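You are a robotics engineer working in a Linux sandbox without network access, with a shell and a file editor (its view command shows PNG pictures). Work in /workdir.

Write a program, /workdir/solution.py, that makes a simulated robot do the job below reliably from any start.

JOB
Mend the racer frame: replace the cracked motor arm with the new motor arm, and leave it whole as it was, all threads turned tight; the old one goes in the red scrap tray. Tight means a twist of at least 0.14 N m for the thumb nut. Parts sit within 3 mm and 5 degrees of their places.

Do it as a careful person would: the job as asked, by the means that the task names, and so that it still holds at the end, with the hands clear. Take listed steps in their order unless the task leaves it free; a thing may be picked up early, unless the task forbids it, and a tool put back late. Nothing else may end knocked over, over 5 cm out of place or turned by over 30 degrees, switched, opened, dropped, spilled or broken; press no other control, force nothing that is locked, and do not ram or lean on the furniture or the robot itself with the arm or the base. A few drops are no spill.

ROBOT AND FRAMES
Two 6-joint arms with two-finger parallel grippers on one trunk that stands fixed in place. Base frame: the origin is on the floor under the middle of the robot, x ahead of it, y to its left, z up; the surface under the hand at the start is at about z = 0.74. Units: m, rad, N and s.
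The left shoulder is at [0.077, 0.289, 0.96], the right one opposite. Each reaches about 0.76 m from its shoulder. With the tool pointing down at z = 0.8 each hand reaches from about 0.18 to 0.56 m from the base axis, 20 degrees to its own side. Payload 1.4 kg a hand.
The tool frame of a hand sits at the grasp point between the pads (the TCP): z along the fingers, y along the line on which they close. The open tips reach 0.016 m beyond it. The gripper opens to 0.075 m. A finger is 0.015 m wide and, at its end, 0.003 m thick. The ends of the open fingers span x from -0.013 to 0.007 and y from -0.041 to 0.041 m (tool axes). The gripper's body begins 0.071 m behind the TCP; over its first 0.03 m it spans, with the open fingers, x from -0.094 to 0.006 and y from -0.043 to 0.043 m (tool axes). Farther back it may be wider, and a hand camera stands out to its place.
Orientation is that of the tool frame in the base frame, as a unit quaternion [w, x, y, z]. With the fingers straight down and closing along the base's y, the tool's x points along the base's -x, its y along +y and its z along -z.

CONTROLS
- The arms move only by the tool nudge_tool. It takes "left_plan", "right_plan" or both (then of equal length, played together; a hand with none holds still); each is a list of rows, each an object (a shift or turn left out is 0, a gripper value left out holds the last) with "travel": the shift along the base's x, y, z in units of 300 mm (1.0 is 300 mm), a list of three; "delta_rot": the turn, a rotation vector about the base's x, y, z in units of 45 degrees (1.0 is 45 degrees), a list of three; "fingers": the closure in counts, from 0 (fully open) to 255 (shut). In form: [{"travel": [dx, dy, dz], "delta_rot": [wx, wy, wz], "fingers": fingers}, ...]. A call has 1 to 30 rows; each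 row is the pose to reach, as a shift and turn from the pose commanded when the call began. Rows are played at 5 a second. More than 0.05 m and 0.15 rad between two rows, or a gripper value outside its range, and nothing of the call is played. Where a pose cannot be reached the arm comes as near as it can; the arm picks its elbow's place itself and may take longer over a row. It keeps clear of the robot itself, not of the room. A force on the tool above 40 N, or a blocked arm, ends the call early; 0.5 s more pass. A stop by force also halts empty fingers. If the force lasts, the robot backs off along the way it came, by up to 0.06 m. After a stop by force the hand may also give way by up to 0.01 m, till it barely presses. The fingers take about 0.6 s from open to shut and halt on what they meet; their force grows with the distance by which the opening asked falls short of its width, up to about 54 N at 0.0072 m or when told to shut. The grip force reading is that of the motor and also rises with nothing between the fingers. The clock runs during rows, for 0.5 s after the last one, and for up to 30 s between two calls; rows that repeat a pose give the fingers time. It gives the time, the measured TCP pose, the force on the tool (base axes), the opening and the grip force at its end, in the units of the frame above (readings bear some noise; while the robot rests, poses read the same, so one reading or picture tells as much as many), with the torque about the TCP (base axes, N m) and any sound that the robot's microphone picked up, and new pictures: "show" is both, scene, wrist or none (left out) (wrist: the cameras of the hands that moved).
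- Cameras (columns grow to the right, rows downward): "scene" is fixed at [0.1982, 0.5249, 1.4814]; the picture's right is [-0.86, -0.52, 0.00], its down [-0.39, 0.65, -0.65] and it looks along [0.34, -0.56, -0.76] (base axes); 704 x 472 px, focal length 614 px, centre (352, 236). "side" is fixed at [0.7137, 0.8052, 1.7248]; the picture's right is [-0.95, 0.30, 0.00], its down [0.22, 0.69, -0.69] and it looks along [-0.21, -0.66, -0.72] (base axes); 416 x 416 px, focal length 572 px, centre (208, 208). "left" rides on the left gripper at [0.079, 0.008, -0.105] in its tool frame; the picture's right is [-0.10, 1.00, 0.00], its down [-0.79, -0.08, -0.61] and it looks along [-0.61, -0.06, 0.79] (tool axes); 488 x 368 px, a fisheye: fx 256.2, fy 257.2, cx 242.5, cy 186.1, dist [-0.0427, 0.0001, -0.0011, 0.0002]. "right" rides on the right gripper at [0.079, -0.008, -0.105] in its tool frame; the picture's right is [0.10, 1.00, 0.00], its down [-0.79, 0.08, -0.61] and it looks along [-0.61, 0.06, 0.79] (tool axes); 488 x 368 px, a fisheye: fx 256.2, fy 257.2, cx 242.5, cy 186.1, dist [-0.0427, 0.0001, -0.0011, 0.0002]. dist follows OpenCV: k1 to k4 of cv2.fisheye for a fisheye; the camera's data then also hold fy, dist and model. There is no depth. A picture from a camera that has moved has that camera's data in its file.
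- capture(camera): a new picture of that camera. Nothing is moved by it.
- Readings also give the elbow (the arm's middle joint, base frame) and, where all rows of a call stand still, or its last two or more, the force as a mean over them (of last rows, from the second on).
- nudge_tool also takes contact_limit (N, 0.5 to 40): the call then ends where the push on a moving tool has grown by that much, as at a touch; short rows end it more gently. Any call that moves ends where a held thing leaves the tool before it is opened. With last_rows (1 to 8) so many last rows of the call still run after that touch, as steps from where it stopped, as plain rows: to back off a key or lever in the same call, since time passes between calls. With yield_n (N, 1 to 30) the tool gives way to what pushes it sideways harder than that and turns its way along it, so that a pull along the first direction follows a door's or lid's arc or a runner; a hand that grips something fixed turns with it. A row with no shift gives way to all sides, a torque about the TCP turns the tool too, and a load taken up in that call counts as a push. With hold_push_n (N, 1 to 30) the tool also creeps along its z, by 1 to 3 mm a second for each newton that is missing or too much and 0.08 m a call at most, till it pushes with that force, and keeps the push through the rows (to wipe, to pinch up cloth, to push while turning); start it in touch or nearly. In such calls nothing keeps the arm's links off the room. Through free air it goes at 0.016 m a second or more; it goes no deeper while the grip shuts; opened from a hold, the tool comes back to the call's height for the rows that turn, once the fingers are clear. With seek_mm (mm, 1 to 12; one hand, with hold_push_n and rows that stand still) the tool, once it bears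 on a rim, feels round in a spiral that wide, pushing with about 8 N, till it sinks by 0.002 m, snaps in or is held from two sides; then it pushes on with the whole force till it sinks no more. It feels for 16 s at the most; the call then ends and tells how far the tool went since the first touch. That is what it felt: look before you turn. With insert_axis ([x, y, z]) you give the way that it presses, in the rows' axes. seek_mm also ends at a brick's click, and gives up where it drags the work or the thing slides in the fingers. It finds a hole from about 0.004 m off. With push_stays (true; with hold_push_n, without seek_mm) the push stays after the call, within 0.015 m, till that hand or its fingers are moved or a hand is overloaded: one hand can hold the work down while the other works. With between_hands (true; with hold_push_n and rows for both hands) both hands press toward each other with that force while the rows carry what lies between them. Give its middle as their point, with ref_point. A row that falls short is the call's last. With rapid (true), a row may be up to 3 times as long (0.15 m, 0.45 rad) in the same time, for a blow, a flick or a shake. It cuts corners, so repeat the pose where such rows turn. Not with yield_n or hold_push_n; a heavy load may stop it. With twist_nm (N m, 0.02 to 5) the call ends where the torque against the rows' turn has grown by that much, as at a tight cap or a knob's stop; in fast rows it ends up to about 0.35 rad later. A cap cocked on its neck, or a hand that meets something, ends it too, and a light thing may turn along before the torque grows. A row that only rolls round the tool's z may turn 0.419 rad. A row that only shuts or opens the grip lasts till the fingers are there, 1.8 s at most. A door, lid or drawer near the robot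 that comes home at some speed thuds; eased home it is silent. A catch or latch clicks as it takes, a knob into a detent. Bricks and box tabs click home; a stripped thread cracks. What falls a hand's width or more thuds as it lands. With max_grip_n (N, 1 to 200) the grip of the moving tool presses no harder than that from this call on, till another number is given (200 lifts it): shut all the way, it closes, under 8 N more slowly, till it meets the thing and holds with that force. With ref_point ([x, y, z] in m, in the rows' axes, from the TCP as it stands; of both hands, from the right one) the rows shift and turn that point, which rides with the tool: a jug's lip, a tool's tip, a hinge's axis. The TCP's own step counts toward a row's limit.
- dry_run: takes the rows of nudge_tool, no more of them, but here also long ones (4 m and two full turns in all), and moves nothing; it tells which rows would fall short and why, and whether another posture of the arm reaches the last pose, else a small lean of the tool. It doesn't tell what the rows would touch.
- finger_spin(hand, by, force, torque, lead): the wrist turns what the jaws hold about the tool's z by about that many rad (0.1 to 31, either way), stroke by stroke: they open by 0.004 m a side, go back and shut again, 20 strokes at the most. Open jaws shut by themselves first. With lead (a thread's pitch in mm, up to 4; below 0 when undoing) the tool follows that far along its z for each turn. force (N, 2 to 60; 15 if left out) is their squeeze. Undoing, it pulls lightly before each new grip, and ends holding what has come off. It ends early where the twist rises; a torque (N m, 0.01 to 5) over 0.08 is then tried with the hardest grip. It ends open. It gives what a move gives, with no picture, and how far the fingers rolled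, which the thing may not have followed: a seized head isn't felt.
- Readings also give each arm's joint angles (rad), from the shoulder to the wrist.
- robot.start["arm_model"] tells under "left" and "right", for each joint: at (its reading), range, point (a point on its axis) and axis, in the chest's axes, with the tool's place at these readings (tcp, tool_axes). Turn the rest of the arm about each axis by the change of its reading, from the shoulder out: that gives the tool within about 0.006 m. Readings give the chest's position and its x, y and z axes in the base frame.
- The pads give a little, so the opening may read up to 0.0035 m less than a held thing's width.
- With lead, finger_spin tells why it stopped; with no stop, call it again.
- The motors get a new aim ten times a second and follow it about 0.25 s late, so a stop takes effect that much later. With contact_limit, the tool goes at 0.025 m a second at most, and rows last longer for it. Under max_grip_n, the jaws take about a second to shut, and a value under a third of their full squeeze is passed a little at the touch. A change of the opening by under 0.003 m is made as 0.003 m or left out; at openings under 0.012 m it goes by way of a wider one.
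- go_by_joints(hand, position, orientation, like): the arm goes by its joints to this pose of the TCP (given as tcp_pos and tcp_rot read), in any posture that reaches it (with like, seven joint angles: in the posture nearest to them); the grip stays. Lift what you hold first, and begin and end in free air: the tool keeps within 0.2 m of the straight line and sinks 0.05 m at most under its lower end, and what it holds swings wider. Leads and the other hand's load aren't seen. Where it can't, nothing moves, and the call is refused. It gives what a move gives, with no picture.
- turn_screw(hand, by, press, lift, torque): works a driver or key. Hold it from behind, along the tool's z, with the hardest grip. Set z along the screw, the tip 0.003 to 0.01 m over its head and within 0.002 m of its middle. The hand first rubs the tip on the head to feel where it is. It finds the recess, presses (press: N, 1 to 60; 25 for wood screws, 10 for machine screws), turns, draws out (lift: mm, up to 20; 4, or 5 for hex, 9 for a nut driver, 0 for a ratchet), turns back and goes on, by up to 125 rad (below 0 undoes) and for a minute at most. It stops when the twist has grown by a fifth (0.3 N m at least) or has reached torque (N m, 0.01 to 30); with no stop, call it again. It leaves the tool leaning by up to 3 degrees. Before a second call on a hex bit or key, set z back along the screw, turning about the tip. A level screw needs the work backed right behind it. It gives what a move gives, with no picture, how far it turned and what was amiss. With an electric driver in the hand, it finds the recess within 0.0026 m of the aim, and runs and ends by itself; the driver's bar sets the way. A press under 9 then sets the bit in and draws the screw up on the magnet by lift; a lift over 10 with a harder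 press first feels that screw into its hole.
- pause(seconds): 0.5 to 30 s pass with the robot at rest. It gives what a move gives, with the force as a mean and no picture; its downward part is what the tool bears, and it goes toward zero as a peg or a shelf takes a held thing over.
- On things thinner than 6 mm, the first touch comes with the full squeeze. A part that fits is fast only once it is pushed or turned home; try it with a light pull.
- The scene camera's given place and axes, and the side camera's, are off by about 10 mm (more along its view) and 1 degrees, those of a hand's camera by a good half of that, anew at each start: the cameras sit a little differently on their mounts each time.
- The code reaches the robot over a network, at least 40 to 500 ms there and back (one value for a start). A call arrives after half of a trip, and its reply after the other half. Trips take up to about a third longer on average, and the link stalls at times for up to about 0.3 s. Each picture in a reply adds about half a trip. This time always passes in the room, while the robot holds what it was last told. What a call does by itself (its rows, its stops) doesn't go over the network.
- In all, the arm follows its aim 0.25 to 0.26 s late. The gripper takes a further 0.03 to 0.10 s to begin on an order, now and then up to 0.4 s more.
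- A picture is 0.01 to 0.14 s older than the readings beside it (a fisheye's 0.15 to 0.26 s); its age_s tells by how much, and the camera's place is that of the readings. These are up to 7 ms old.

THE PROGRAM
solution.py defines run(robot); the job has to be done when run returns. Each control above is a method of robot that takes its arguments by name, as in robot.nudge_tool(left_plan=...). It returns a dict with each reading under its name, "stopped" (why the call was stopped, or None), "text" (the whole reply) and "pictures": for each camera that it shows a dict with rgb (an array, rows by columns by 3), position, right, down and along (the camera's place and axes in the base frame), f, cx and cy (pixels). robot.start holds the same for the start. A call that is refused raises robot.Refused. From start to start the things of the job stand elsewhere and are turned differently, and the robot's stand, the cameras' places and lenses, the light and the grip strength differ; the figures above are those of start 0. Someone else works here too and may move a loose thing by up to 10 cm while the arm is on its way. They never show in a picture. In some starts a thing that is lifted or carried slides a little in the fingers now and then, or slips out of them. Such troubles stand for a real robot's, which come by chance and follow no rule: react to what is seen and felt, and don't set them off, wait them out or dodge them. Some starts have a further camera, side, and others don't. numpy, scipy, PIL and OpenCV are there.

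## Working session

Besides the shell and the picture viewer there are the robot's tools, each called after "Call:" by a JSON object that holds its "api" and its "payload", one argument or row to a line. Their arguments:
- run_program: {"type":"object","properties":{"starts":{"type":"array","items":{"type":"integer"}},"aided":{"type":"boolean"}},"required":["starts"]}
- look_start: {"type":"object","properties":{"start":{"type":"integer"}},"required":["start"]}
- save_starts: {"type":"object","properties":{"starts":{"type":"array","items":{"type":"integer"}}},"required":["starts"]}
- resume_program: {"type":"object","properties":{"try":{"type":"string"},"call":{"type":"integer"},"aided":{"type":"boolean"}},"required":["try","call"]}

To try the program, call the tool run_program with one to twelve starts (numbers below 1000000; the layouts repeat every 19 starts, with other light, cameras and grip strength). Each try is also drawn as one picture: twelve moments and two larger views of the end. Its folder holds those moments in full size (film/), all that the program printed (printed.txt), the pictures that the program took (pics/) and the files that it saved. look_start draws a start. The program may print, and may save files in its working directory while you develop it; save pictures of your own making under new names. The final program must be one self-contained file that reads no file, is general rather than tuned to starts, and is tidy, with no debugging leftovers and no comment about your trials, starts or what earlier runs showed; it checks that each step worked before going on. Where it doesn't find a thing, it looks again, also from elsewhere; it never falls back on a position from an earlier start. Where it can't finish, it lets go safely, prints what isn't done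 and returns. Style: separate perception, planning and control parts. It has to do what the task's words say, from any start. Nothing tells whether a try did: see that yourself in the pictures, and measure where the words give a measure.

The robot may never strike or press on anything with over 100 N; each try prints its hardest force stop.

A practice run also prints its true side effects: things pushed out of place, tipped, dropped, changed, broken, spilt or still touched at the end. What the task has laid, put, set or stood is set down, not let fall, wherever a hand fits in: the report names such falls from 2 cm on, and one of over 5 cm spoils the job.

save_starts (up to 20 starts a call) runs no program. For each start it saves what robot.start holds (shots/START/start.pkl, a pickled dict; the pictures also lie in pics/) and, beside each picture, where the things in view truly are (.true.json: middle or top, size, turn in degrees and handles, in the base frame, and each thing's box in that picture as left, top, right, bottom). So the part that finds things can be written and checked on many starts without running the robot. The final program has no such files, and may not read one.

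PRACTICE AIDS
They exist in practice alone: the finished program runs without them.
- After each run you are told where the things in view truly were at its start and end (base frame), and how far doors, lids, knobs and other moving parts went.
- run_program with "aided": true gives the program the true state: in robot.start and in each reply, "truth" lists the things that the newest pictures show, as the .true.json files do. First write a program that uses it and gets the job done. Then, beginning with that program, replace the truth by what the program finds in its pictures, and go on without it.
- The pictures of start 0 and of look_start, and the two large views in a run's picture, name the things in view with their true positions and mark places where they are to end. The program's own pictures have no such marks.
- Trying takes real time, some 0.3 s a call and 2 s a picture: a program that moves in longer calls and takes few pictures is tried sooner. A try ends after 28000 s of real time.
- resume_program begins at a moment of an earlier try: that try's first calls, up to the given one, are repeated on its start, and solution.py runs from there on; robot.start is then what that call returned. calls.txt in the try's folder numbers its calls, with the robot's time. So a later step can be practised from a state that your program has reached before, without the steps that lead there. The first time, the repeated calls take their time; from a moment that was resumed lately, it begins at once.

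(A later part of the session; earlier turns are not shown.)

```bash
cd /workdir/dev; cat plan.py hand.py
```

```text
TOOL_DOWN = np.diag([-1.0, 1.0, -1.0])
LEANS, FITTING_LEANS = np.array([10, 0, 20, -10, 30]) * DEG, np.array([10, 0, 20, 30]) * DEG
FINGER_GAP = 9 * MM
JOINT_MARGIN = 0.08
LOW_OBSTACLES = 0.045
# The robot keeps its hands in front of its trunk, and in front of or above its plinth.
TRUNK_FRONT, PLINTH_FRONT, PLINTH_TOP = 0.13, 0.18, TABLE_HEIGHT + 0.11
# The hand's camera, and the corners of that and of the gripper's body, in the tool's frame.
HAND_EYE = np.array([79, 0, -105]) * MM
HAND_CORNERS = np.vstack([np.array([(x, side * y, -71) for x, y in ((-94, 43), (-44, 43), (6, 62)) for side in (-1, 0, 1)]) * MM,
                          HAND_EYE + np.array([(x, y, z) for x in (-20, 20) for y in (-28, 0, 28) for z in (-20, 20)]) * MM])


def grip_pose(lean):
    """The tool's pose in a level frame at its fingertips; it leans so that the tips point away from the camera."""
    axes = turn((0, -lean, 0)) @ TOOL_DOWN
    position = -axes @ (-0.5 * MM, 0, 10 * MM)
    position[2] = (16 * math.cos(lean) + 5.5 * abs(math.sin(lean))) * MM
    return pose(position, axes)


def opening_for(part):
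    return part.kind.width * MM + 2 * FINGER_GAP


@dataclass
class Hold:
    """How an arm takes a part: the fingers' heading in the part's frame, and their lean."""

    arm: Arm
    part: Part
    heading: float
    lean: float

    @property
    def frame(self):
        return flat_pose(*np.array(self.part.kind.spot) * MM, self.heading)

    @property
    def tool(self):
        return self.frame @ grip_pose(self.lean)

    def low_points(self, height=0.0):
        """Points of the hand and of its camera's line of sight that come close to the table, in the part's frame."""
        sight = np.linspace(self.frame[:3, 3], carry(self.tool, HAND_EYE), 8)[3:]
        points = np.vstack([carry(self.tool, HAND_CORNERS), sight])
        return points[points[:, 2] + height < LOW_OBSTACLES]


@dataclass
class Sweep:
    """The headings between which a leaning hand can turn about a stud."""

    lean: float
    low: float
    high: float


class Planner:
    """Chooses holds, strokes and parking places that the arms reach without touching anything else."""

    def __init__(self, bench):
        self.bench, self.room, self.used_places, self.failed_tools = bench, None, [], []

    @staticmethod
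    def ease(arm, tool, rise=0.015):
        """How far the joints stay from their limits at a tool pose and a little above it; negative if out of reach."""
        joints, reached = arm.joints_for(tool)
        xs, _, zs = carry(arm.chain.tool_at(joints), HAND_CORNERS).T
        if not reached or (xs < np.where(zs < PLINTH_TOP, PLINTH_FRONT, TRUNK_FRONT)).any():
            return -1.0
        above, reached = arm.joints_for(raised(tool, rise), joints)
        return min(map(arm.chain.margin, (joints, above))) - JOINT_MARGIN if reached else -1.0

    def clearance(self, points):
        """How far points lie from what isn't bare table, seen from above."""
        cells = np.round((points[..., :2] - WORK_AREA[0]) / CELL).astype(int)
        return self.room[tuple(np.moveaxis(np.clip(cells, 0, np.array(self.room.shape) - 1), -1, 0))]

    def fits(self, tool, part):
        """Whether the open hand stays clear of all things but the part."""
        rings = np.array([finger_rings(opening_for(part), side, 0) for side in (-1, 1)])
        fingers = np.vstack([(rings[:, :-1] + share * np.diff(rings, axis=1)).reshape(-1, 3) for share in (0, 0.25, 0.5, 0.75)])
        points = carry(tool, np.vstack([fingers, HAND_CORNERS]))
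        for thing in self.bench.things:
            if thing is not part and thing is not self.bench.table:
                local = carry(inverse(thing.world), points)
                if any((local @ solid.planes[:, :3].T + solid.planes[:, 3]).max(1).min() < -1 * MM for solid in thing.shape):
                    return False
        return points[len(fingers):, 2].min() > TABLE_HEIGHT + 10 * MM

    def rate(self, hold, frames):
        """How well a hold serves with its part at the best of some poses; negative if it doesn't."""
        rated = sorted(((self.ease(hold.arm, frame @ hold.tool), k) for k, frame in enumerate(frames)), reverse=True)
        return next((ease for ease, k in rated if ease > 0 and self.fits(frames[k] @ hold.tool, hold.part)), -1.0)

    def failures(self, tool):
        """How often the fingers have failed to get to a pose like this one."""
        twists = [twist_between(tool, failed, tool[:3, 3]) for failed in self.failed_tools]
        return sum(np.linalg.norm(twist[:3]) < 0.02 and np.linalg.norm(twist[3:]) < 25 * DEG for twist in twists)

    def hold(self, part, arms, frame, goals=(), leans=LEANS):
        """The best hold for a part at a pose that also serves at one of the goals, or None."""
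        headings = (0, math.pi) if part.kind.symmetry else np.arange(-180, 180, 20) * DEG
        if part.kind is ARM and len(goals):
            headings = [math.pi]  # its holes then lie ahead of the fingers, where the camera shows them well
        for arm in arms:
            best, best_worth = None, -math.inf
            for hold in (Hold(arm, part, heading, lean) for lean in leans for heading in headings):
                ease = self.rate(hold, [frame])
                if ease > 0 and len(goals):
                    ease = min(ease, self.rate(hold, goals))
                crowded = self.clearance(carry(frame, hold.low_points(frame[2, 3] - TABLE_HEIGHT))) < 0.012
                failures = self.failures(frame @ hold.tool)
                worth = (min(ease, 0.25) - 0.1 * crowded.sum() - 0.3 * failures - 0.2 * abs(hold.lean - LEANS[0])
                         - 0.02 * abs(wrap(yaw_of(frame) + hold.heading)))
                if ease > 0 and worth > best_worth and not (len(goals) and failures > 1):
                    best, best_worth = hold, worth
            if best:
                return best
        return None

    def viewpoint(self, arm, spot, height):
        """A tool pose from which the hand's camera looks at a spot of the table."""
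        x, y = spot[:2] - arm.chain.points[0, :2]
        tools = [flat_pose(spot[0], spot[1], height, math.atan2(y, x)) @ grip_pose(lean * DEG) for lean in (20, 10, 0, -10)]
        return next((tool for tool in tools if self.ease(arm, tool, 0) > 0), tools[0 if math.hypot(x, y) > 0.35 else -1])

    def sweep(self, arm, seat):
        """The longest stroke about a stud, with no more lean than it takes."""
        headings = np.arange(-90, 91, 5) * DEG
        best = Sweep(0.0, 0.0, 0.0)
        for lean in np.arange(10, 36, 5) * DEG:
            tools = [flat_pose(*carry(seat, (0, 0, 7 * MM)), heading) @ grip_pose(lean) for heading in headings]
            steps = np.diff(np.r_[0, [self.ease(arm, tool, 0.006) > 0 for tool in tools], 0])
            for first, end in zip(np.flatnonzero(steps > 0), np.flatnonzero(steps < 0)):
                if headings[end - 1] - headings[first] > best.high - best.low + 12 * DEG:
                    best = Sweep(lean, headings[first], headings[end - 1])
        return best

    def parking(self, hold, acceptable):
        """A pose on bare table, near the racer and not used before, at which a held part can be set down; or None."""
        spots = np.stack(np.meshgrid(*(np.arange(low, high, 4 * CELL) for low, high in WORK_AREA.T)), -1).reshape(-1, 2)
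        spots = spots[np.linalg.norm(spots - hold.arm.chain.points[0, :2], axis=1) < 0.48]
        for used in self.used_places:
            spots = spots[np.linalg.norm(spots - used, axis=1) > 0.02]
        options = []
        for heading in np.arange(-90, 91, 30) * DEG:
            spine, low = (spots[:, None] + carry(flat_pose(0, 0, 0, heading - hold.heading), points)[:, :2]
                          for points in (hold.part.along(hold.part.kind.spine), hold.low_points()))
            free = self.clearance(spine).min(1) * (self.clearance(low) > 0.012).all(1)
            away = np.linalg.norm(spine.mean(1) - self.bench.jig.world[:2, 3], axis=1)
            costs = away - 4 * np.minimum(free, 0.055) + 0.03 * abs(heading)
            options += [(cost, *spot, heading) for cost, spot in zip(costs[free > 0.036], spots[free > 0.036])]
        for _, x, y, heading in sorted(options):
            frame = flat_pose(x, y, TABLE_HEIGHT, heading - hold.heading)
            if self.rate(hold, [frame]) > 0.12 and acceptable(frame):
                self.used_places.append((x, y))
                return frame
        return None


FULL_OPENING = 0.075
TRAVEL_HEIGHT = TABLE_HEIGHT + 0.08
PRESSING_FORCE = 4.5
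# How far each joint's command must lead the joint before friction lets it follow, in rad.
DEAD_BAND = np.array([5, 15, 11, 12, 8, 7]) * 1e-3


class Setback(Exception):
    """Something went wrong that trying again may mend."""


def between(start, goal, step, angle=0.1):
    """Poses from one pose to another in steps that slow down at the end."""
    twist = twist_between(start, goal, start[:3, 3])
    count = max(1, math.ceil(max(np.linalg.norm(twist[:3]) / step, np.linalg.norm(twist[3:]) / angle)))
    shares = np.arange(1, count + 1) / count
    if count > 1:
        shares = np.r_[shares[:-1], 1 - 0.4 / count, 1 - 0.12 / count, 1]
    return [nudged(start, twist * share, start[:3, 3]) for share in shares]


class Hand:
    """Commands one arm, and keeps track of the pose that it was last told to take."""

    def __init__(self, robot, bench, side):
        self.robot, self.bench, self.side, self.arm = robot, bench, side, bench.arms[side]
        self.reply, self.aim_joints, self.hold = robot.start, self.arm.joints, None
        self.resting = self.squeezing = False

    @property
    def pressing(self):
        """Whether the tool bears on something below it."""
        return self.reply[self.side + "_force"][2] > PRESSING_FORCE

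    def _plan(self, rows):
        """Rows of joint angles and openings as the robot takes them, with long ones cut in pieces."""
        tool_at, last, plan = self.arm.chain.tool_at, self.aim_joints, []
        for joints, opening in rows:
            twist = twist_between(tool_at(last), tool_at(joints), tool_at(last)[:3, 3])
            count = max(1, math.ceil(max(np.linalg.norm(twist[:3]) / 0.046, np.linalg.norm(twist[3:]) / 0.147)))
            plan += [(last + (joints - last) * k / count, opening) for k in range(1, count + 1)]
            last = joints
        return plan

    def _row(self, joints, opening):
        aim = self.arm.chain.tool_at(self.aim_joints)
        twist = twist_between(aim, self.arm.chain.tool_at(joints), aim[:3, 3])
        row = {"travel": (twist[:3] / 0.3).tolist(), "delta_rot": (twist[3:] / (45 * DEG)).tolist()}
        if opening is not None:
            row["fingers"] = int(round(255 * (1 - min(1.0, opening / FULL_OPENING))))
        return row

    def play(self, rows, show="wrist", **options):
        """Command a list of (joint angles, opening or None) rows, and take a picture at the end."""
        rows, self.resting = self._plan(rows), False
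        while rows:
            batch, rows = rows[:30], rows[30:]
            if batch[-1][1] is not None:
                self.squeezing = batch[-1][1] == 0
            self.reply = self.robot.nudge_tool(**{self.side + "_plan": [self._row(*row) for row in batch]},
                                               show="none" if rows else show, **options)
            self.arm.note(self.reply)
            cut_short = self.reply["stopped"] or "out of reach" in self.reply["text"]
            self.aim_joints = self.arm.joints if cut_short else batch[-1][0]
            if self.side in self.reply.get("pictures", {}):
                self.bench.views[self.side] = View(self.reply["pictures"][self.side])
            if self.hold and (self.arm.opening < 0.6 * self.hold.part.kind.width * MM or "left the tool" in self.reply["text"]):
                part, self.hold = self.hold.part, None
                part.lose()
                raise Setback(f"the {part.kind.name} slipped out of the fingers")
            if self.reply["stopped"]:
                raise Setback(f"the {self.side} arm was stopped: {self.reply['stopped']}")

    def wait(self):
        """Stand still for a moment, and take a new picture."""
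        self.play([(self.aim_joints, None)] * 3)

    def rows_along(self, poses, opening=None):
        """Rows through true tool poses, each joint led by its dead band in the way it is going."""
        rows, last = [], self.arm.joints
        for goal in poses:
            joints = self.arm.joints_for(goal, last)[0]
            rows.append((self.arm.chain.within(joints + DEAD_BAND * np.clip((joints - last) / 0.002, -1, 1)), opening))
            last = joints
        return rows + rows[-1:]

    def glide(self, goal, step=0.01, opening=None):
        self.play(self.rows_along(between(self.arm.world, goal, step), opening))

    def bringing(self, frame):
        """The tool pose that brings the held part to a pose."""
        return frame @ inverse(self.hold.part.state)

    def lowest(self, tool):
        """The height of the fingertips or of the lowest point of the load, at a tool pose."""
        points = [(0, 0, 0.016)]
        if self.hold:
            points += list(carry(inverse(self.arm.world), self.hold.part.spine()))
        return carry(tool, points)[:, 2].min()

    def above(self, tool):
        return raised(tool, max(0.0, TRAVEL_HEIGHT - self.lowest(tool)))

    def travel(self, goal, opening=None):
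        """Go up to a safe height and across, the way the joints turn, to above a pose."""
        if self.squeezing and not self.hold:
            self.open(self.arm.opening + 2 * FINGER_GAP)
        start, end = self.above(self.arm.world), self.above(goal)
        first, last = self.arm.joints_for(start, self.arm.joints)[0], self.arm.joints_for(end)[0]
        count = math.ceil(np.abs(last - first).max() / 0.1) + 1
        shares = (1 - np.cos(np.arange(1, count) / count * math.pi)) / 4 + np.arange(1, count) / count / 2
        across = [self.above(self.arm.world_at(first + (last - first) * share)) for share in shares]
        rise = between(self.arm.world, start, 0.015)
        rows = self.rows_along(rise + across + [end])
        self.play([(joints, opening if k >= len(rise) else None) for k, (joints, _) in enumerate(rows)])

    def steer(self, goal):
        """One small correction toward a pose: each joint is pushed on by what it still lacks."""
        miss = self.arm.joints_for(goal, self.arm.joints)[0] - self.arm.joints
        way = np.sign(miss) * (np.abs(miss) > 0.0008)
        lead = self.aim_joints - self.arm.joints
        lead = np.where(way, way * np.clip(way * lead, 0.25 * DEAD_BAND, 3 * DEAD_BAND), 0.8 * lead)
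        self.play([(self.arm.chain.within(self.arm.joints + lead + 0.85 * miss), None)] * 2)

    def open(self, opening):
        """Stop pushing, then open the fingers."""
        self.hold = None
        self.play([(self.arm.joints, None)] * 2 + [(self.arm.joints, opening)] * 4)

    def shut(self, force):
        self.play([(self.aim_joints, 0.0)] * 7, max_grip_n=force)
```

```bash
cd /workdir/dev; cat skills.py
```

```text
GRIP_FORCE = 40
HOME = 2.8 * MM
REST_PLACES = {"left": (0.26, 0.37), "right": (0.26, -0.37)}
LOOKOUTS = [(0.40, 0.12), (0.36, 0.36), (0.29, 0.18), (0.40, -0.15), (0.31, -0.3)]
LOOKOUT_HEIGHT = TABLE_HEIGHT + 0.16


class Handler:
    """Finds parts, picks them up, and sets them down or fits them, under the eye of the hand's camera."""

    def __init__(self, robot):
        self.robot, self.bench = robot, Bench(robot.start)
        self.planner = Planner(self.bench)
        self.hands = {side: Hand(robot, self.bench, side) for side in self.bench.arms}

    def refresh(self):
        for name in self.bench.fixed_cameras:
            self.bench.views[name] = View(self.robot.capture(camera=name)["pictures"][name])

    def rest(self, hand):
        if not hand.resting:
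            hand.travel(pose((*REST_PLACES[hand.side], LOOKOUT_HEIGHT)) @ grip_pose(LEANS[0]))
            hand.resting = True

    def engage(self, side):
        """The hand of this side, with the other one out of its way."""
        for hand in self.hands.values():
            if hand.side != side:
                self.rest(hand)
        return self.hands[side]

    def holder(self):
        return next((hand for hand in self.hands.values() if hand.hold), None)

    def look_at(self, spot, height, target=None):
        """Bring a hand's camera over a spot. Gives the hand, and whether the target shows where it is expected."""
        hand = self.holder() or self.engage("left" if spot[1] > -0.03 else "right")
        hand.travel(self.planner.viewpoint(hand.arm, spot, height))
        return hand, self.bench.observe(hand.side, target)

    def map_room(self, part):
        """Tell the planner where the table is bare, or bears nothing but this part."""
        self.refresh()
        self.planner.room = self.bench.room(self.bench.views, part)

    def seek_on_racer(self, part):
        """Look for a part that has fallen on the racer, and make sure of it from close by."""
        hand, _ = self.look_at(self.bench.jig.world[:2, 3], TRAVEL_HEIGHT + 0.04)
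        return self.bench.see_fallen(hand.side, part) and self.look_at(part.spot(), TRAVEL_HEIGHT, part)[1]

    def seek_on_table(self, part, lookout, last, rejected):
        """Look for a part from one lookout and with the fixed cameras, and make sure of it from close by."""
        bench = self.bench
        hand, _ = self.look_at(lookout, LOOKOUT_HEIGHT)
        self.refresh()
        score, frame = max((bench.search(name, part, rejected) for name in [hand.side, *bench.fixed_cameras]),
                           key=lambda found: found[0] - np.linalg.norm(found[1][:2, 3] - last))
        if score < 0.25:
            return False
        rejected.append(carry(frame, np.array(part.kind.spot) * MM)[:2])
        hand, _ = self.look_at(rejected[-1], TRAVEL_HEIGHT)
        return bench.pinpoint(hand.side, part, frame)

    def seek(self, part):
        """Find a part: where it was last, then on the racer and from one lookout after another."""
        bench, last, rejected = self.bench, part.spot()[:2], []
        if part.parent is bench.body and self.look_at(last, TRAVEL_HEIGHT, part)[1]:
            return
        lookouts = [last, *sorted(LOOKOUTS, key=lambda spot: np.linalg.norm(spot - last))]
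        searches = [partial(self.seek_on_table, part, lookout, last, rejected) for lookout in lookouts]
        if part is not bench.tray:
            searches.insert(0 if np.abs(last - bench.jig.world[:2, 3]).max() < 0.1 else 1, partial(self.seek_on_racer, part))
        for search in searches:
            part.lose()
            if search():
                return
        part.lose()
        raise Setback(f"the {part.kind.name} is nowhere to be seen")

    def check(self, hand, target):
        """Measure a thing in the hand's newest picture or a second one; if it has left its place, find it and start over."""
        if self.bench.observe(hand.side, target):
            return
        hand.wait()
        if self.bench.observe(hand.side, target):
            return
        if target is self.bench.body:
            self.bench.register(hand.side)
            raise Setback("the racer was not where it was expected")
        self.seek(target)
        raise Setback(f"the {target.kind.name} was not where it was expected")

    def align(self, hand, target, goal, gaps, sideways, vertical, tries=12):
        """Correct the tool toward goal() until gaps() are within tolerance, or it bears on something."""
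        for _ in range(tries):
            across, up = gaps()
            if up > -vertical and (hand.pressing or (across < sideways and up < vertical)):
                return
            hand.steer(goal())
            self.check(hand, target)

    def close_in(self, hand, part, tool):
        """Bring the open fingers down around a part, to the tool pose that tool() gives."""
        def gaps(height):
            return offsets(hand.arm.world, raised(tool(), height), [(x, 0, 0.016) for x in (-0.02, 0.02)])

        clear = (part.kind.height - part.kind.spot[2] + 10) * MM
        hand.travel(tool(), opening_for(part))
        self.check(hand, part)
        hand.glide(raised(tool(), clear))
        self.check(hand, part)
        self.align(hand, part, lambda: raised(tool(), clear), partial(gaps, clear), 2.5 * MM, 6 * MM)
        hand.glide(tool(), 0.005)
        self.check(hand, part)
        self.align(hand, part, tool, partial(gaps, 0), (1.5 if part.parent else 3.5) * MM, 1.3 * MM)
        across, up = gaps(0)
        if across > (3.5 if part.parent else 6) * MM or abs(up) > (4 if hand.pressing else 2.5) * MM:
            self.planner.failed_tools.append(tool())
            raise Setback(f"the fingers did not get around the {part.kind.name}")

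    def take_hold(self, hand, hold):
        """Note that the shut fingers hold a part: centred between them and square to their pads."""
        part, forced = hold.part, [1, 3, 5]
        if abs(hand.arm.opening - part.kind.width * MM) > 3 * MM:
            raise Setback(f"the fingers did not shut on the {part.kind.name}")
        part.attach(hand.arm)
        part.loosen(spread((0.7, 20, 0.5), (10, 1, 20)), hold.frame)
        slip = twist_between(np.eye(4), grip_pose(hold.lean) @ part.state @ hold.frame, np.zeros(3))
        slope = self.bench.belief.rows(part, adjoint(inverse(hold.frame)))
        self.bench.belief.impose(slope[forced], -slip[forced], (0.3 * MM, 0.7 * DEG, 0.5 * DEG))
        hand.hold = hold

    def draw_out(self, hand, rise):
        """Raise the held part off the racer in small steps. If the racer comes along, set it back and give False."""
        bench = self.bench
        start, bottom = inverse(bench.body.world) @ hand.arm.world, bench.height_on_racer(hand.hold.part)
        for _ in range(16):
            risen = hand.arm.world[2, 3] - (bench.body.world @ start)[2, 3]
            hand.steer(raised(bench.body.world @ start, max(risen, 0) + 4 * MM))
            bench.body.loosen(flat_spread(0.4, 0.4))
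            height, lift = bench.parting(hand.side)
            if lift > 2 * MM:
                break
            if lift < 1 * MM:
                bench.observe(hand.side)
            if height > bottom + rise:
                return True
        hand.glide(raised(bench.body.world @ start, -1 * MM), 0.002)
        bench.body.loosen(flat_spread(0.7, 0.7))
        return False

    def pick(self, hold):
        hand, part = self.engage(hold.arm.side), hold.part
        self.close_in(hand, part, lambda: part.world @ hold.tool)
        seat = part.state if part.parent is self.bench.body else None
        hand.shut(GRIP_FORCE)
        self.take_hold(hand, hold)
        self.bench.observe(hand.side)
        if seat is not None and not self.draw_out(hand, (part.kind.depth + 1) * MM):
            self.let_go(hand, seat, self.bench.body)
            raise Setback(f"the {part.kind.name} clings to the racer")
        hand.glide(raised(hand.arm.world, 15 * MM), 0.005)
        self.bench.observe(hand.side)
        return hand

    def fetch(self, part, goals=(), leans=LEANS, sides=("left", "right")):
        """Get a part into a hand so that it can be put at one of the goals, if need be by way of a better place."""
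        if self.holder():
            return self.holder()
        if not part.placed:
            self.seek(part)
        self.map_room(part)
        arms = [self.bench.arms[side] for side in sides]
        hold = self.planner.hold(part, arms, part.world, goals, leans)
        if hold:
            return self.pick(hold)
        hold = self.planner.hold(part, self.bench.arms.values(), part.world)
        if not hold:
            raise Setback(f"the {part.kind.name} cannot be reached")
        self.park(self.pick(hold), lambda frame: self.planner.hold(part, arms, frame, goals, leans))
        return self.fetch(part, goals, leans, sides)

    def let_go(self, hand, frame, parent=None):
        """Open the fingers and rise. The part is then expected at a pose in the room, or in its parent."""
        part = hand.hold.part
        hand.open(opening_for(part))
        part.put(frame, flat_spread(3, 3) if parent is None else flat_spread(0.7, 0.7), parent)
        hand.glide(raised(hand.arm.world, (part.kind.height + 12) * MM), 0.006)
        self.check(hand, part)

    def set_down(self, hand, place, target=None):
        """Set the held part down on a level surface, at the pose that place() gives."""
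        part = hand.hold.part
        hand.travel(hand.bringing(place()))
        self.check(hand, target)
        for height in (12 * MM, -7 * MM, -15 * MM):
            hand.glide(hand.bringing(raised(place(), height)), 0.01 if height > 0 else 0.004)
            self.check(hand, target)
            if height < 0 and offsets(part.world, raised(place(), height), part.holes())[1] > 3.5 * MM:
                break
        surface = place()[2, 3]
        if part.spot()[2] - part.kind.spot[2] * MM > surface + 9 * MM:
            raise Setback(f"the {part.kind.name} does not come down")
        part.bear_on(self.bench.table, surface - TABLE_HEIGHT, np.array([part.kind.spot[0] * MM, 0, 0]), 1 * MM)
        self.let_go(hand, levelled(part.world, surface))

    def park(self, hand, acceptable=lambda frame: True):
        """Set the held part down on a bare spot of the table."""
        self.map_room(hand.hold.part)
        frame = self.planner.parking(hand.hold, acceptable)
        if frame is None:
            raise Setback(f"there is no room to set the {hand.hold.part.kind.name} down")
        self.set_down(hand, lambda: frame)

    def put_aside(self, part):
        if not part.placed:
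            self.seek(part)
        if part.parent:
            self.park(self.fetch(part))

    def offer(self, hand, seat):
        """Line the held part up over a seat on the racer, and lower it as far as it goes. Gives what is left of the way."""
        part, body = hand.hold.part, self.bench.body
        poised = (part.kind.depth + 3) * MM

        def tool(height):
            return hand.bringing(raised(body.world @ seat, height))

        def gaps(height):
            return offsets(part.world, raised(body.world @ seat, height), part.holes())

        if gaps(0)[0] > 10 * MM:
            hand.travel(tool(0))
            self.check(hand, body)
        for height, step in ((poised + 8 * MM, 0.008), (poised, 0.003)):
            hand.glide(tool(height), step)
            self.check(hand, body)
        self.align(hand, body, partial(tool, poised), partial(gaps, poised), 0.65 * MM, 2.2 * MM)
        stalls, lowest = 0, gaps(0)[1]
        while stalls < (1 if lowest < HOME else 4) and lowest > -0.5 * MM:
            hand.steer(tool(lowest - 3 * MM))
            self.check(hand, body)
            up = gaps(0)[1]
            stalls, lowest = 0 if up < lowest - 0.6 * MM else stalls + 1, min(up, lowest)
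        return gaps(0)
```

```bash
cd /workdir/dev; cat job.py; cat st.py; cat t66.py; cat ev.py
```

```text
RUNNING_GRIP, HARDEST_GRIP = 22, 200
TIGHT_TWIST, LEAST_TWIST = 0.3, 0.21
ATTEMPTS = 7
TURNING_OPENING = (NUT.width + 12) * MM


def spaced(start, end, step=0.135):
    return np.linspace(start, end, max(1, math.ceil(abs(end - start) / step)) + 1)


class NutDriver:
    """Works one thumb nut with the left hand's fingers, stroke by stroke about its stud."""

    def __init__(self, handler, nut, seat):
        self.handler, self.bench, self.nut, self.seat = handler, handler.bench, nut, seat
        self.hand, self.turns, self.sweep = handler.hands["left"], 0.0, None

    def prepare(self):
        self.handler.engage(self.hand.side)
        if not self.hand.hold:
            self.sweep = self.handler.planner.sweep(self.hand.arm, self.bench.body.world @ self.seat)

    @property
    def turns_per_stroke(self):
        return (self.sweep.high - self.sweep.low) / (2 * math.pi)

    @property
    def height(self):
        """How far the nut is seen to stand above its seat."""
        return self.nut.state[2, 3] - self.seat[2, 3]

    @property
    def heading(self):
        return yaw_of(self.hand.arm.world @ inverse(grip_pose(self.sweep.lean)))

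    @property
    def on_stud(self):
        return self.bench.seated(self.nut, self.seat, THREAD_TURNS * THREAD_PITCH + 3 * MM)

    def tool(self, heading, rise=0.0):
        return flat_pose(*carry(self.nut.world, np.array(NUT.spot) * MM + (0, 0, rise)), heading) @ grip_pose(self.sweep.lean)

    def arc(self, start, end, opening, rise=0.0):
        return self.hand.rows_along([self.tool(heading, rise) for heading in spaced(start, end)[1:]], opening)

    def stroke(self, start, end, force, show="none"):
        """Shut the fingers and turn the nut from one heading to another."""
        self.hand.play([(self.hand.aim_joints, 0.0)] * 5 + self.arc(start, end, 0.0, -0.5 * MM), show, max_grip_n=force)
        if abs(self.hand.arm.opening - NUT.width * MM) > 3 * MM:
            raise Setback("the fingers did not shut on the thumb nut")
        turns = (end - start) / (2 * math.pi)
        self.turns += turns
        height = np.clip(self.height + turns * THREAD_PITCH, 0, THREAD_TURNS * THREAD_PITCH)
        self.nut.state = raised(self.nut.state, height - self.height)
        self.nut.loosen(spread((0.05, 0.05, 0.3), 0))
        self.bench.body.loosen(flat_spread(0.5, 0.5))

    def swing_back(self, end):
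        """Open the fingers and turn them back for the next stroke."""
        self.hand.play([(self.hand.aim_joints, TURNING_OPENING)] * 2 + self.arc(self.heading, end, TURNING_OPENING))
        self.handler.check(self.hand, self.nut)
        self.handler.align(self.hand, self.nut, partial(self.tool, end),
                           lambda: offsets(self.hand.arm.world, self.tool(end), [(0, 0, 0.016)]), 2 * MM, 2.2 * MM, 4)

    def comes_off(self, heading):
        """Try whether the gripped nut lifts off its stud. If it does, the hand holds it."""
        height, free = self.height, False
        try:
            self.handler.take_hold(self.hand, Hold(self.hand.arm, self.nut, heading - yaw_of(self.nut.world), self.sweep.lean))
            self.bench.observe(self.hand.side)
            free = self.handler.draw_out(self.hand, 3.5 * MM)
        finally:
            if not free:
                self.leave_on_stud(height)
        return free

    def leave_on_stud(self, height):
        self.hand.hold = None
        self.nut.put(raised(self.seat, height), spread(0.2, 0), self.bench.body)

    def unscrew(self):
        """Turn the nut off its stud; the hand holds it afterwards."""
        self.prepare()
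        low = self.sweep.low
        self.handler.close_in(self.hand, self.nut, partial(self.tool, low))
        for _ in range(math.ceil(2 * THREAD_TURNS / self.turns_per_stroke)):
            if abs(self.height / THREAD_PITCH - self.turns) > 1.3:
                self.turns = self.height / THREAD_PITCH
            safe = THREAD_TURNS - self.turns_per_stroke / 2 - self.turns
            share = safe / math.ceil(safe / self.turns_per_stroke) if safe > 0.02 else self.turns_per_stroke
            high = low + share * 2 * math.pi
            self.stroke(low, high, HARDEST_GRIP if self.turns < 1 else GRIP_FORCE, "none" if safe > 0.02 else "wrist")
            if safe <= 0.02 and self.comes_off(high):
                return
            self.swing_back(low)
        raise Setback("the thumb nut does not come off")

    def catch_thread(self, reach):
        """Rub the held nut over its stud and turn it. It has taken the thread if it stays in line against a sideways push."""
        hand, body = self.hand, self.bench.body
        seats = [self.seat @ flat_pose(0, 0, THREAD_TURNS * THREAD_PITCH, heading - hand.hold.heading - yaw_of(body.world))
                 for heading in spaced(self.sweep.high - 5 * DEG, self.sweep.low)]
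        self.handler.offer(hand, seats[0])

        def tool(seat, along, aside, up):
            return hand.bringing(body.world @ seat @ flat_pose(0, 0, up, hand.hold.heading)
                                 @ flat_pose(along, aside, 0, -hand.hold.heading))

        rub = [tool(seats[0], share * reach, 0, -3 * MM) for share in (0, 0.5, 1, 1, 0.5, 0, -0.5, -1, -1, -0.5)]
        push = [tool(seats[-1], 0, 4 * MM, 0)] * 2
        hand.play(hand.rows_along(rub + [tool(seat, 0, 0, -3 * MM) for seat in seats] + push))
        body.loosen(flat_spread(0.5, 0.5))
        self.handler.check(hand, body)
        _, aside, up = (inverse(body.world @ seats[-1] @ flat_pose(0, 0, 0, hand.hold.heading)) @ self.nut.world)[:3, 3]
        return abs(aside) < 1.2 * MM and up < 2 * MM

    def start_on_thread(self):
        """Fetch the nut, and leave it on the top of its thread with the fingers ready for a stroke."""
        hand = self.handler.fetch(self.nut, leans=[self.sweep.lean], sides=[self.hand.side])
        for reach in np.array([3, 4, 5, 6]) * MM:
            across, up = offsets(self.nut.world, self.bench.body.world @ self.seat, self.nut.holes())
            touching = across < 5 * MM and up < THREAD_TURNS * THREAD_PITCH + 3 * MM
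            if (touching and not self.handler.draw_out(hand, 3.5 * MM)) or self.catch_thread(reach):
                self.turns = THREAD_TURNS - self.turns_per_stroke
                self.leave_on_stud(self.turns * THREAD_PITCH)
                hand.open(TURNING_OPENING)
                return self.swing_back(self.sweep.high)
        raise Setback("the thumb nut does not take to its thread")

    def run_down(self):
        for _ in range(math.ceil(1.5 * THREAD_TURNS / self.turns_per_stroke)):
            if self.height < 0.3 * MM or (self.turns < self.turns_per_stroke and self.height < 1 * MM):
                return
            if self.height > (self.turns + 1.5) * THREAD_PITCH:
                break
            self.stroke(self.sweep.high, self.sweep.low, RUNNING_GRIP)
            self.swing_back(self.sweep.high)
        raise Setback("the thumb nut does not run down its thread")

    def tighten(self):
        """Turn in short steps until the wrist feels the nut tight, or the fingers slip at a twist that is enough."""
        hand, headings = self.hand, spaced(self.sweep.high, self.sweep.low, 12 * DEG)
        hard_steps = 0
        for _ in range(math.ceil(2.5 / self.turns_per_stroke)):
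            hand.shut(HARDEST_GRIP)
            for start, end in zip(headings, headings[1:]):
                rows = self.arc(start, end, 0.0)
                hand.play(rows + rows[-1:], "none")
                twist = hand.reply[hand.side + "_torque"][2]
                hard_steps += twist > LEAST_TWIST
                if twist > TIGHT_TWIST or hard_steps > 4:
                    self.turns = 0.0
                    hand.open(opening_for(self.nut))
                    return
            self.swing_back(self.sweep.high)
        raise Setback("the thumb nut does not get tight")

    def screw_on(self):
        self.prepare()
        if self.on_stud:
            self.handler.close_in(self.hand, self.nut, partial(self.tool, self.sweep.high))
        else:
            self.start_on_thread()
        self.run_down()
        self.tighten()
        self.hand.glide(raised(self.hand.arm.world, 0.025), 0.006)
        self.handler.check(self.hand, self.nut)


class Repair:
    """The job's steps. Each may be begun again after a setback, and takes up where things stand."""

    def __init__(self, robot):
        self.handler = Handler(robot)
        self.bench, self.cracked, self.seat = self.handler.bench, None, None
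        self.drivers = [NutDriver(self.handler, nut, seat) for nut, seat in zip(self.bench.nuts, NUT_SEATS)]

    def steps(self):
        return [("finding the racer and its cracked arm", self.survey),
                *(("taking a thumb nut off", partial(self.remove_nut, driver)) for driver in self.drivers),
                ("taking the clamp plate off", partial(self.handler.put_aside, self.bench.plate)),
                ("putting the cracked arm in the scrap tray", self.scrap_cracked),
                ("fitting the new arm", lambda: self.fit(self.bench.spare, self.seat)),
                ("putting the clamp plate back", lambda: self.fit(self.bench.plate, PLATE_SEAT)),
                *(("screwing a thumb nut on", driver.screw_on) for driver in self.drivers)]

    def survey(self):
        """Find the racer and its cracked arm, from further viewpoints if need be, and roughly the new arm and the tray."""
        bench, names = self.bench, [*self.bench.fixed_cameras, "left"]
        for lookout in LOOKOUTS:
            if any(bench.find_racer(name) for name in names):
                for name in names:
                    bench.register(name)
                self.cracked = bench.find_cracked()
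            if self.cracked:
                break
            self.handler.look_at(lookout, LOOKOUT_HEIGHT)
            self.handler.refresh()
        else:
            raise Setback("the racer and its cracked arm are nowhere to be seen")
        self.seat = ARM_SEATS[bench.fitted.index(self.cracked)]
        for part in (bench.spare, bench.tray):
            score, frame = max((bench.search(name, part) for name in bench.fixed_cameras), key=lambda found: found[0])
            part.put(frame, flat_spread(5, 5))
            part.placed = score > 0.35

    def remove_nut(self, driver):
        if driver.on_stud:
            driver.unscrew()
        self.handler.put_aside(driver.nut)

    def scrap_cracked(self):
        handler, tray = self.handler, self.bench.tray
        for part in (tray, self.cracked):
            if not part.placed:
                handler.seek(part)
        if not self.cracked.parent and self.bench.in_tray(self.cracked):
            return
        places = [flat_pose(0, 0, TRAY_FLOOR, yaw * DEG) @ flat_pose(-70 * MM, 0, 0) for yaw in (0, 180, 15, -15, 195, 165)]
        hand = handler.fetch(self.cracked, [tray.world @ place for place in places], sides=("right", "left"))
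        rates = [min(0.1, handler.planner.rate(hand.hold, [tray.world @ place])) for place in places]
        if max(rates) < 0:
            handler.park(hand)
            raise Setback("the scrap tray is out of this hand's reach")
        handler.set_down(hand, lambda: tray.world @ places[np.argmax(rates)], tray)
        if not self.bench.in_tray(self.cracked):
            raise Setback("the cracked motor arm does not lie in the scrap tray")

    def fit(self, part, seat):
        body = self.bench.body
        if self.bench.seated(part, seat, 1.5 * MM):
            return
        hand = self.handler.fetch(part, [body.world @ seat], FITTING_LEANS)
        for _ in range(5):
            across, up = self.handler.offer(hand, seat)
            if across < 2 * MM and up < HOME:
                return self.handler.let_go(hand, seat, body)
        self.handler.park(hand)
        raise Setback(f"the {part.kind.name} did not go home")

    def withdraw(self):
        """Set down whatever a hand still holds, and move both hands clear."""
        if self.handler.holder():
            self.handler.park(self.handler.holder())
        for hand in self.handler.hands.values():
            self.handler.rest(hand)


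def attempt(robot, name, step):
    """Begin a step again and again until it has worked. Gives whether it has."""
    for _ in range(ATTEMPTS):
        try:
            step()
            return True
        except (Setback, robot.Refused) as trouble:
            print(f"Setback while {name}: {trouble}.")
    return False


def run(robot):
    repair = Repair(robot)
    steps = repair.steps()
    while steps and attempt(robot, *steps[0]):
        steps.pop(0)
    left = [name for name, _ in steps]
    if not attempt(robot, "clearing the hands", repair.withdraw):
        left.append("clearing the hands")
    print("Not done: " + "; ".join(left) + "." if left else "The racer is mended.")


from types import SimpleNamespace
def disc(size): return cv2.getStructuringElement(cv2.MORPH_ELLIPSE,(size,size))
LYING=[Drum(0,0,6.4,(0,6.5),'shiny'),Drum(0,0,10.6,(6.5,16),'shiny'),Drum(0,0,2.9,(16,16.1),'black'),Drum(0,0,2.9,(-0.1,0),'black')]
for k,colour,core,rolls,pitches,reach,skin in ((NUT,'edgy',(0,0,9),(0,54,90,180),(0,),10,LYING),(ARM,'purple',(112,0,15),(0,-90,90,-140,140),(0,-18,18),100,ARM_SHAPE),(CRACKED,'purple',(112,0,15),(0,-90,90,-140,140),(0,-18,18),100,CRACKED_SHAPE),(PLATE,'green',(0,0,5),(0,-20,20),(0,-15,15),65,PLATE_SHAPE)):
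    k.colour,k.core,k.rolls,k.pitches,k.reach,k.skin=colour,np.array(core)*MM,rolls,pitches,reach*MM,skin
class Glimpse(Overhead):
    def __init__(self, view, camera, table, things, covers, kind):
        super().__init__(view, camera, table, covers)
        others=things+covers
        size=view.rgb.shape[1::-1]
        coarse=np.stack(np.meshgrid(*(np.arange(1,s,2) for s in size)),-1)
        mat=first_hits([c.shape for c in others],[self.back@c.world for c in others],view.rays(coarse.reshape(-1,2)))[1].reshape(coarse.shape[:2]).astype(np.uint8)
        mat=cv2.resize(mat,size,interpolation=cv2.INTER_NEAREST)
        look=look_of(view.rgb).astype(np.float32)
        plain=(cv2.dilate(mat,disc(7))==cv2.erode(mat,disc(7)))&~np.isin(mat,[UNKNOWN,SHINY])
        if kind is not PLATE: plain&=cv2.morphologyEx(((cv2.blur(look[...,2],(3,3))>0.3)&(mat!=MATERIALS.index('green'))).astype(np.uint8),cv2.MORPH_OPEN,disc(5))@np.eye(size[0])*0+cv2.dilate(cv2.morphologyEx(((cv2.blur(look[...,2],(3,3))>0.3)&(mat!=MATERIALS.index('green'))).astype(np.uint8),cv2.MORPH_OPEN,disc(5)),disc(11))==0
        look*=np.float32([1,0.5,0.5])
        fine=cv2.GaussianBlur(look,(0,0),1)-0.7*cv2.GaussianBlur(look,(0,0),3)
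        g=cv2.Sobel(fine,-1,1,0)+1j*cv2.Sobel(fine,-1,0,1)
        Z=(g**2).sum(-1); E=(np.abs(g)**2).sum(-1)
        base=np.median(E[plain])
        Z=Z/(E+4*base+0.001)*plain
        self.grain={b:cv2.GaussianBlur(np.dstack([Z.real,Z.imag]).astype(np.float32),(0,0),b) for b in (1,2,4)}
        k=self.kinds; blur=lambda a: cv2.GaussianBlur(a.astype(np.float32),(0,0),5)
        k['edgy']=np.maximum(blur(np.abs(Z))-np.abs(blur(Z.real)+1j*blur(Z.imag)),0)*2
        k['purple']=blur(k['purple']*(1-cv2.dilate((mat==MATERIALS.index('purple')).astype(np.float32),disc(13))))
        k['green']=cv2.blur(k['green'],(41,41))
    def likeness(self,shape,frame,changes,blur):
        """changes: T x 4 x 4 in the room"""
        near=self.back@frame; eye=inverse(near)[:3,3]
        points,tangents=map(np.vstack,zip(*(s.edges(eye) for s in shape)))
        points,tangents=points[::blur],tangents[::blur]
        seen=carry(near,points); keep=first_hits([shape],[near],unit(seen))[0]>np.linalg.norm(seen,axis=1)-0.7*MM
        seen=seen[keep]; along=(self.view.project(seen+1e-4*tangents[keep]@near[:3,:3].T)-self.view.project(seen))@(1,1j)
        w=np.abs(along); n=-along**2/w/w.max()
        trials=(self.back@changes).astype(np.float32)
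        pixels=self.view.project(np.einsum('tij,ej->eti',trials[:,:3,:3],points[keep].astype(np.float32))+trials[:,:3,3])
        return np.einsum('etc,ec->t',cv2.remap(self.grain[blur],pixels.astype(np.float32),None,cv2.INTER_LINEAR),np.column_stack([n.real,n.imag]))/np.sqrt(np.abs(n).sum()*100/blur)
def glimpse(B,name,kind): return Glimpse(B.views[name],B.cameras[name].world,B.tables[name],B.things,B.covers(name),kind)
def spots(G,kind,middle,half,count):
    xs,ys=(np.arange(m-half,m+half,CELL) for m in middle[:2]); zs=np.arange(9,64,4)*MM
    S=np.stack([np.mean([np.sqrt(g.layer(kind.colour,xs,ys,z,0.05)) for g in G],0)*(1-2*z) for z in zs],-1)
    P=np.stack(np.meshgrid(xs,ys,zs+TABLE_HEIGHT,indexing='ij'),-1)
    top=S.max()
    for _ in range(count):
        k=np.unravel_index(S.argmax(),S.shape)
        if S[k]<max(0.3,0.7*top): return
        yield P[k]; S[np.linalg.norm((P-P[k])*(1,1,0.6),axis=-1)<max(0.018,kind.reach/3)]=0
def postures(kind):
    for roll,pitch in itertools.product(kind.rolls,kind.pitches):
        step=30 if kind is NUT else 12
        for yaw in np.arange(0,360/max(1,kind.symmetry),step) if kind.symmetry or roll%180 else [0]:
            yield pose(rotation=Rotation.from_euler('xyz',(roll,pitch,yaw),degrees=True).as_matrix())@pose(-kind.core)
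def best_of(G,kind,frame,trials,blur):
    S=np.mean([g.likeness(kind.skin,frame,trials,blur) for g in G],0); k=S.argmax(); return S[k],trials[k]
RNG=np.random.default_rng(0)
def polish(G,kind,frame,blurs):
    mid=np.mean([s.middle for s in kind.skin],0)
    for blur in blurs:
        size=RNG.normal(size=(200,6))*RNG.choice([0.3,0.6,1.2],(200,1))*blur*MM*(RNG.random((200,6))<0.6); size[0]=0
        M=np.tile(np.eye(4),(200,1,1)); M[:,:3,3]=size[:,:3]; arm=np.array([12*MM,max(kind.reach/2,10*MM),max(kind.reach/2,10*MM)])
        M[:,:3,:3]=Rotation.from_rotvec(size[:,3:]/arm).as_matrix()
        s,frame=best_of(G,kind,frame,frame@pose(mid)@M@pose(-mid),blur)
    return s,frame
def find(G,kind,middle,half,count=None,keep=12):
    blur=2 if kind is NUT else 4; out=[]
    r=np.arange(-3,4)*3*MM if kind is NUT else np.arange(-1,2)*(6*MM if kind is not PLATE else 10*MM)
    grid=np.array([pose(p) for p in itertools.product(r,r,r)])
    for spot in spots(G,kind,middle,half,count or (10 if kind is NUT else 3)):
        for f in postures(kind):
            f=pose(spot)@f; out.append(best_of(G,kind,f,grid@f,blur))
    out.sort(key=lambda o:-o[0])
    out=[polish(G,kind,f,(blur,)*4+(2,)*3+(1,)*2) for s,f in out[:keep]]
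    out.sort(key=lambda o:-o[0])
    out[:3]=[polish(G,kind,f,(2,)*2+(1,)*6) for s,f in out[:3]]
    return sorted(out,key=lambda o:-o[0])
def overlay(g,shape,frame,sc):
    im=cv2.resize((255*(g.view.rgb[:,:,::-1]/255)**0.7).astype(np.uint8),None,fx=sc,fy=sc,interpolation=cv2.INTER_CUBIC)
    frame=g.back@frame; points=np.vstack([s.edges(inverse(frame)[:3,3])[0] for s in shape]); seen=carry(frame,points)
    keep=first_hits([shape],[frame],unit(seen))[0]>np.linalg.norm(seen,axis=1)-0.7*MM
    for p in g.view.project(seen[keep]):
        x,y=np.round((p+.5)*sc-.5).astype(int); im[max(y,0):y+1,max(x,0):x+1]=(0,255,255)
    return im
exec(open('/workdir/dev/ev.py').read().split("if __name__")[0]); exec(open('/workdir/dev/st.py').read())
CENTRES={'motor arm':(69.5,0,17.5),'cracked motor arm':(69.5,0,17.5),'clamp plate':(0,0,10),'thumb nut':(0,0,8)}
ims=[]; rng=np.random.default_rng(0); kinds={'n':['thumb nut'],'a':['motor arm','cracked motor arm'],'p':['clamp plate']}[sys.argv[1]]
for e in events(kinds):
    if sys.argv[2:] and e['id'] not in sys.argv[2:]: continue
    G=[]
    for v in range(0,len(e['views'])):
        rep,B,name,part,t,c=load(e,v); G.append(glimpse(B,name,part.kind))
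    t0=time.time(); out=find(G,part.kind,c+rng.uniform(-0.03,0.03,3),0.09)
    if not out: print(e['id'],'nothing'); continue
    s,f=out[0]; ctr=lambda f: carry(f,np.array(CENTRES[e['kind']])*MM); a=ctr(f)
    other=([o[0] for o in out if o[1][:3,2]@f[:3,2]<0.8 or np.linalg.norm(ctr(o[1])-a)>0.012]+[0])[0]
    ok=np.linalg.norm(a-c)<0.01 and abs(tilt_of(f)/DEG-t.get('tilt',0))<20
    print(e['id'],'   ' if ok else 'XXX','%.2f'%s,'next %.2f'%other,'tilt %d/%d'%(tilt_of(f)/DEG,t.get('tilt',0)),(a-c)/MM,'z%.0f'%(c[2]/MM-740),'%.1fs'%(time.time()-t0),flush=True)
    g=G[-1]; sc,h=(3,33) if part.kind is NUT else (1,100); ims.append(label(crop(B,name,c,h,sc,overlay(g,part.kind.skin,f,sc)),e['id']))
grid(ims,6,'/workdir/v/s%s.png'%sys.argv[1])
exec(open('/workdir/dev/all.py').read())
def events(kind=None,run='022'):
    for d in sorted(glob.glob(f'/workdir/runs/{run}_*')):
        for k,e in enumerate(pickle.load(open(d+'/events.pkl','rb'))):
            if 'truth' in e and (kind is None or e['kind'] in kind) and len(e['views'])>1 and e['truth']['centre'][1]<0.6:
                e['run']=d.split('/')[-1]; e['id']='%s.%d'%(e['run'][-3:],k); yield e
def load(e,v):
    rep,B,name,_,_,truth=state(e['run'],e['views'][v]); part=B.belief.nodes[e['node']]
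    T=[t for t in truth if t['name']==e['kind']]; c0=np.array(e['truth']['centre'])
    t=min(T,key=lambda t:np.linalg.norm(t['centre']-c0)) if T else e['truth']
    if np.linalg.norm(t['centre']-c0)>0.1: t=e['truth']
    body=[b for b in truth if b['name']=='racer body']
    shift=np.zeros(3)
    if body: shift[:2]=B.body.world[:2,3]-np.array(body[0]['centre'])[:2]
    return rep,B,name,part,t,np.array(t['centre'])+shift
def crop(B,name,c,h=30,sc=4,im=None):
    p=B.views[name].project(carry(inverse(B.cameras[name].world),c)); x,y=(p*sc).astype(int); h*=sc
    if im is None: im=cv2.resize((255*(B.views[name].rgb[:,:,::-1]/255)**0.8).astype(np.uint8),None,fx=sc,fy=sc,interpolation=cv2.INTER_CUBIC)
    x=np.clip(x,0,im.shape[1]); y=np.clip(y,0,im.shape[0])
    return cv2.copyMakeBorder(im,h,h,h,h,0)[y:y+2*h,x:x+2*h].copy()
def grid(ims,c,f='/workdir/v/s.png'):
    while len(ims)%c: ims.append(ims[0]*0)
    cv2.imwrite(f,np.vstack([np.hstack(ims[i:i+c]) for i in range(0,len(ims),c)]))
def label(im,s): cv2.putText(im,s,(3,14),0,0.45,(0,255,255),1); return im
if __name__=='__main__':
    ims=[]
    for e in events(['thumb nut']):
        rep,B,name,part,t,c=load(e,1); ims.append(label(crop(B,name,c,34,3),'%s t%d'%(e['id'],t.get('tilt',0))))
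    grid(ims,6)
```

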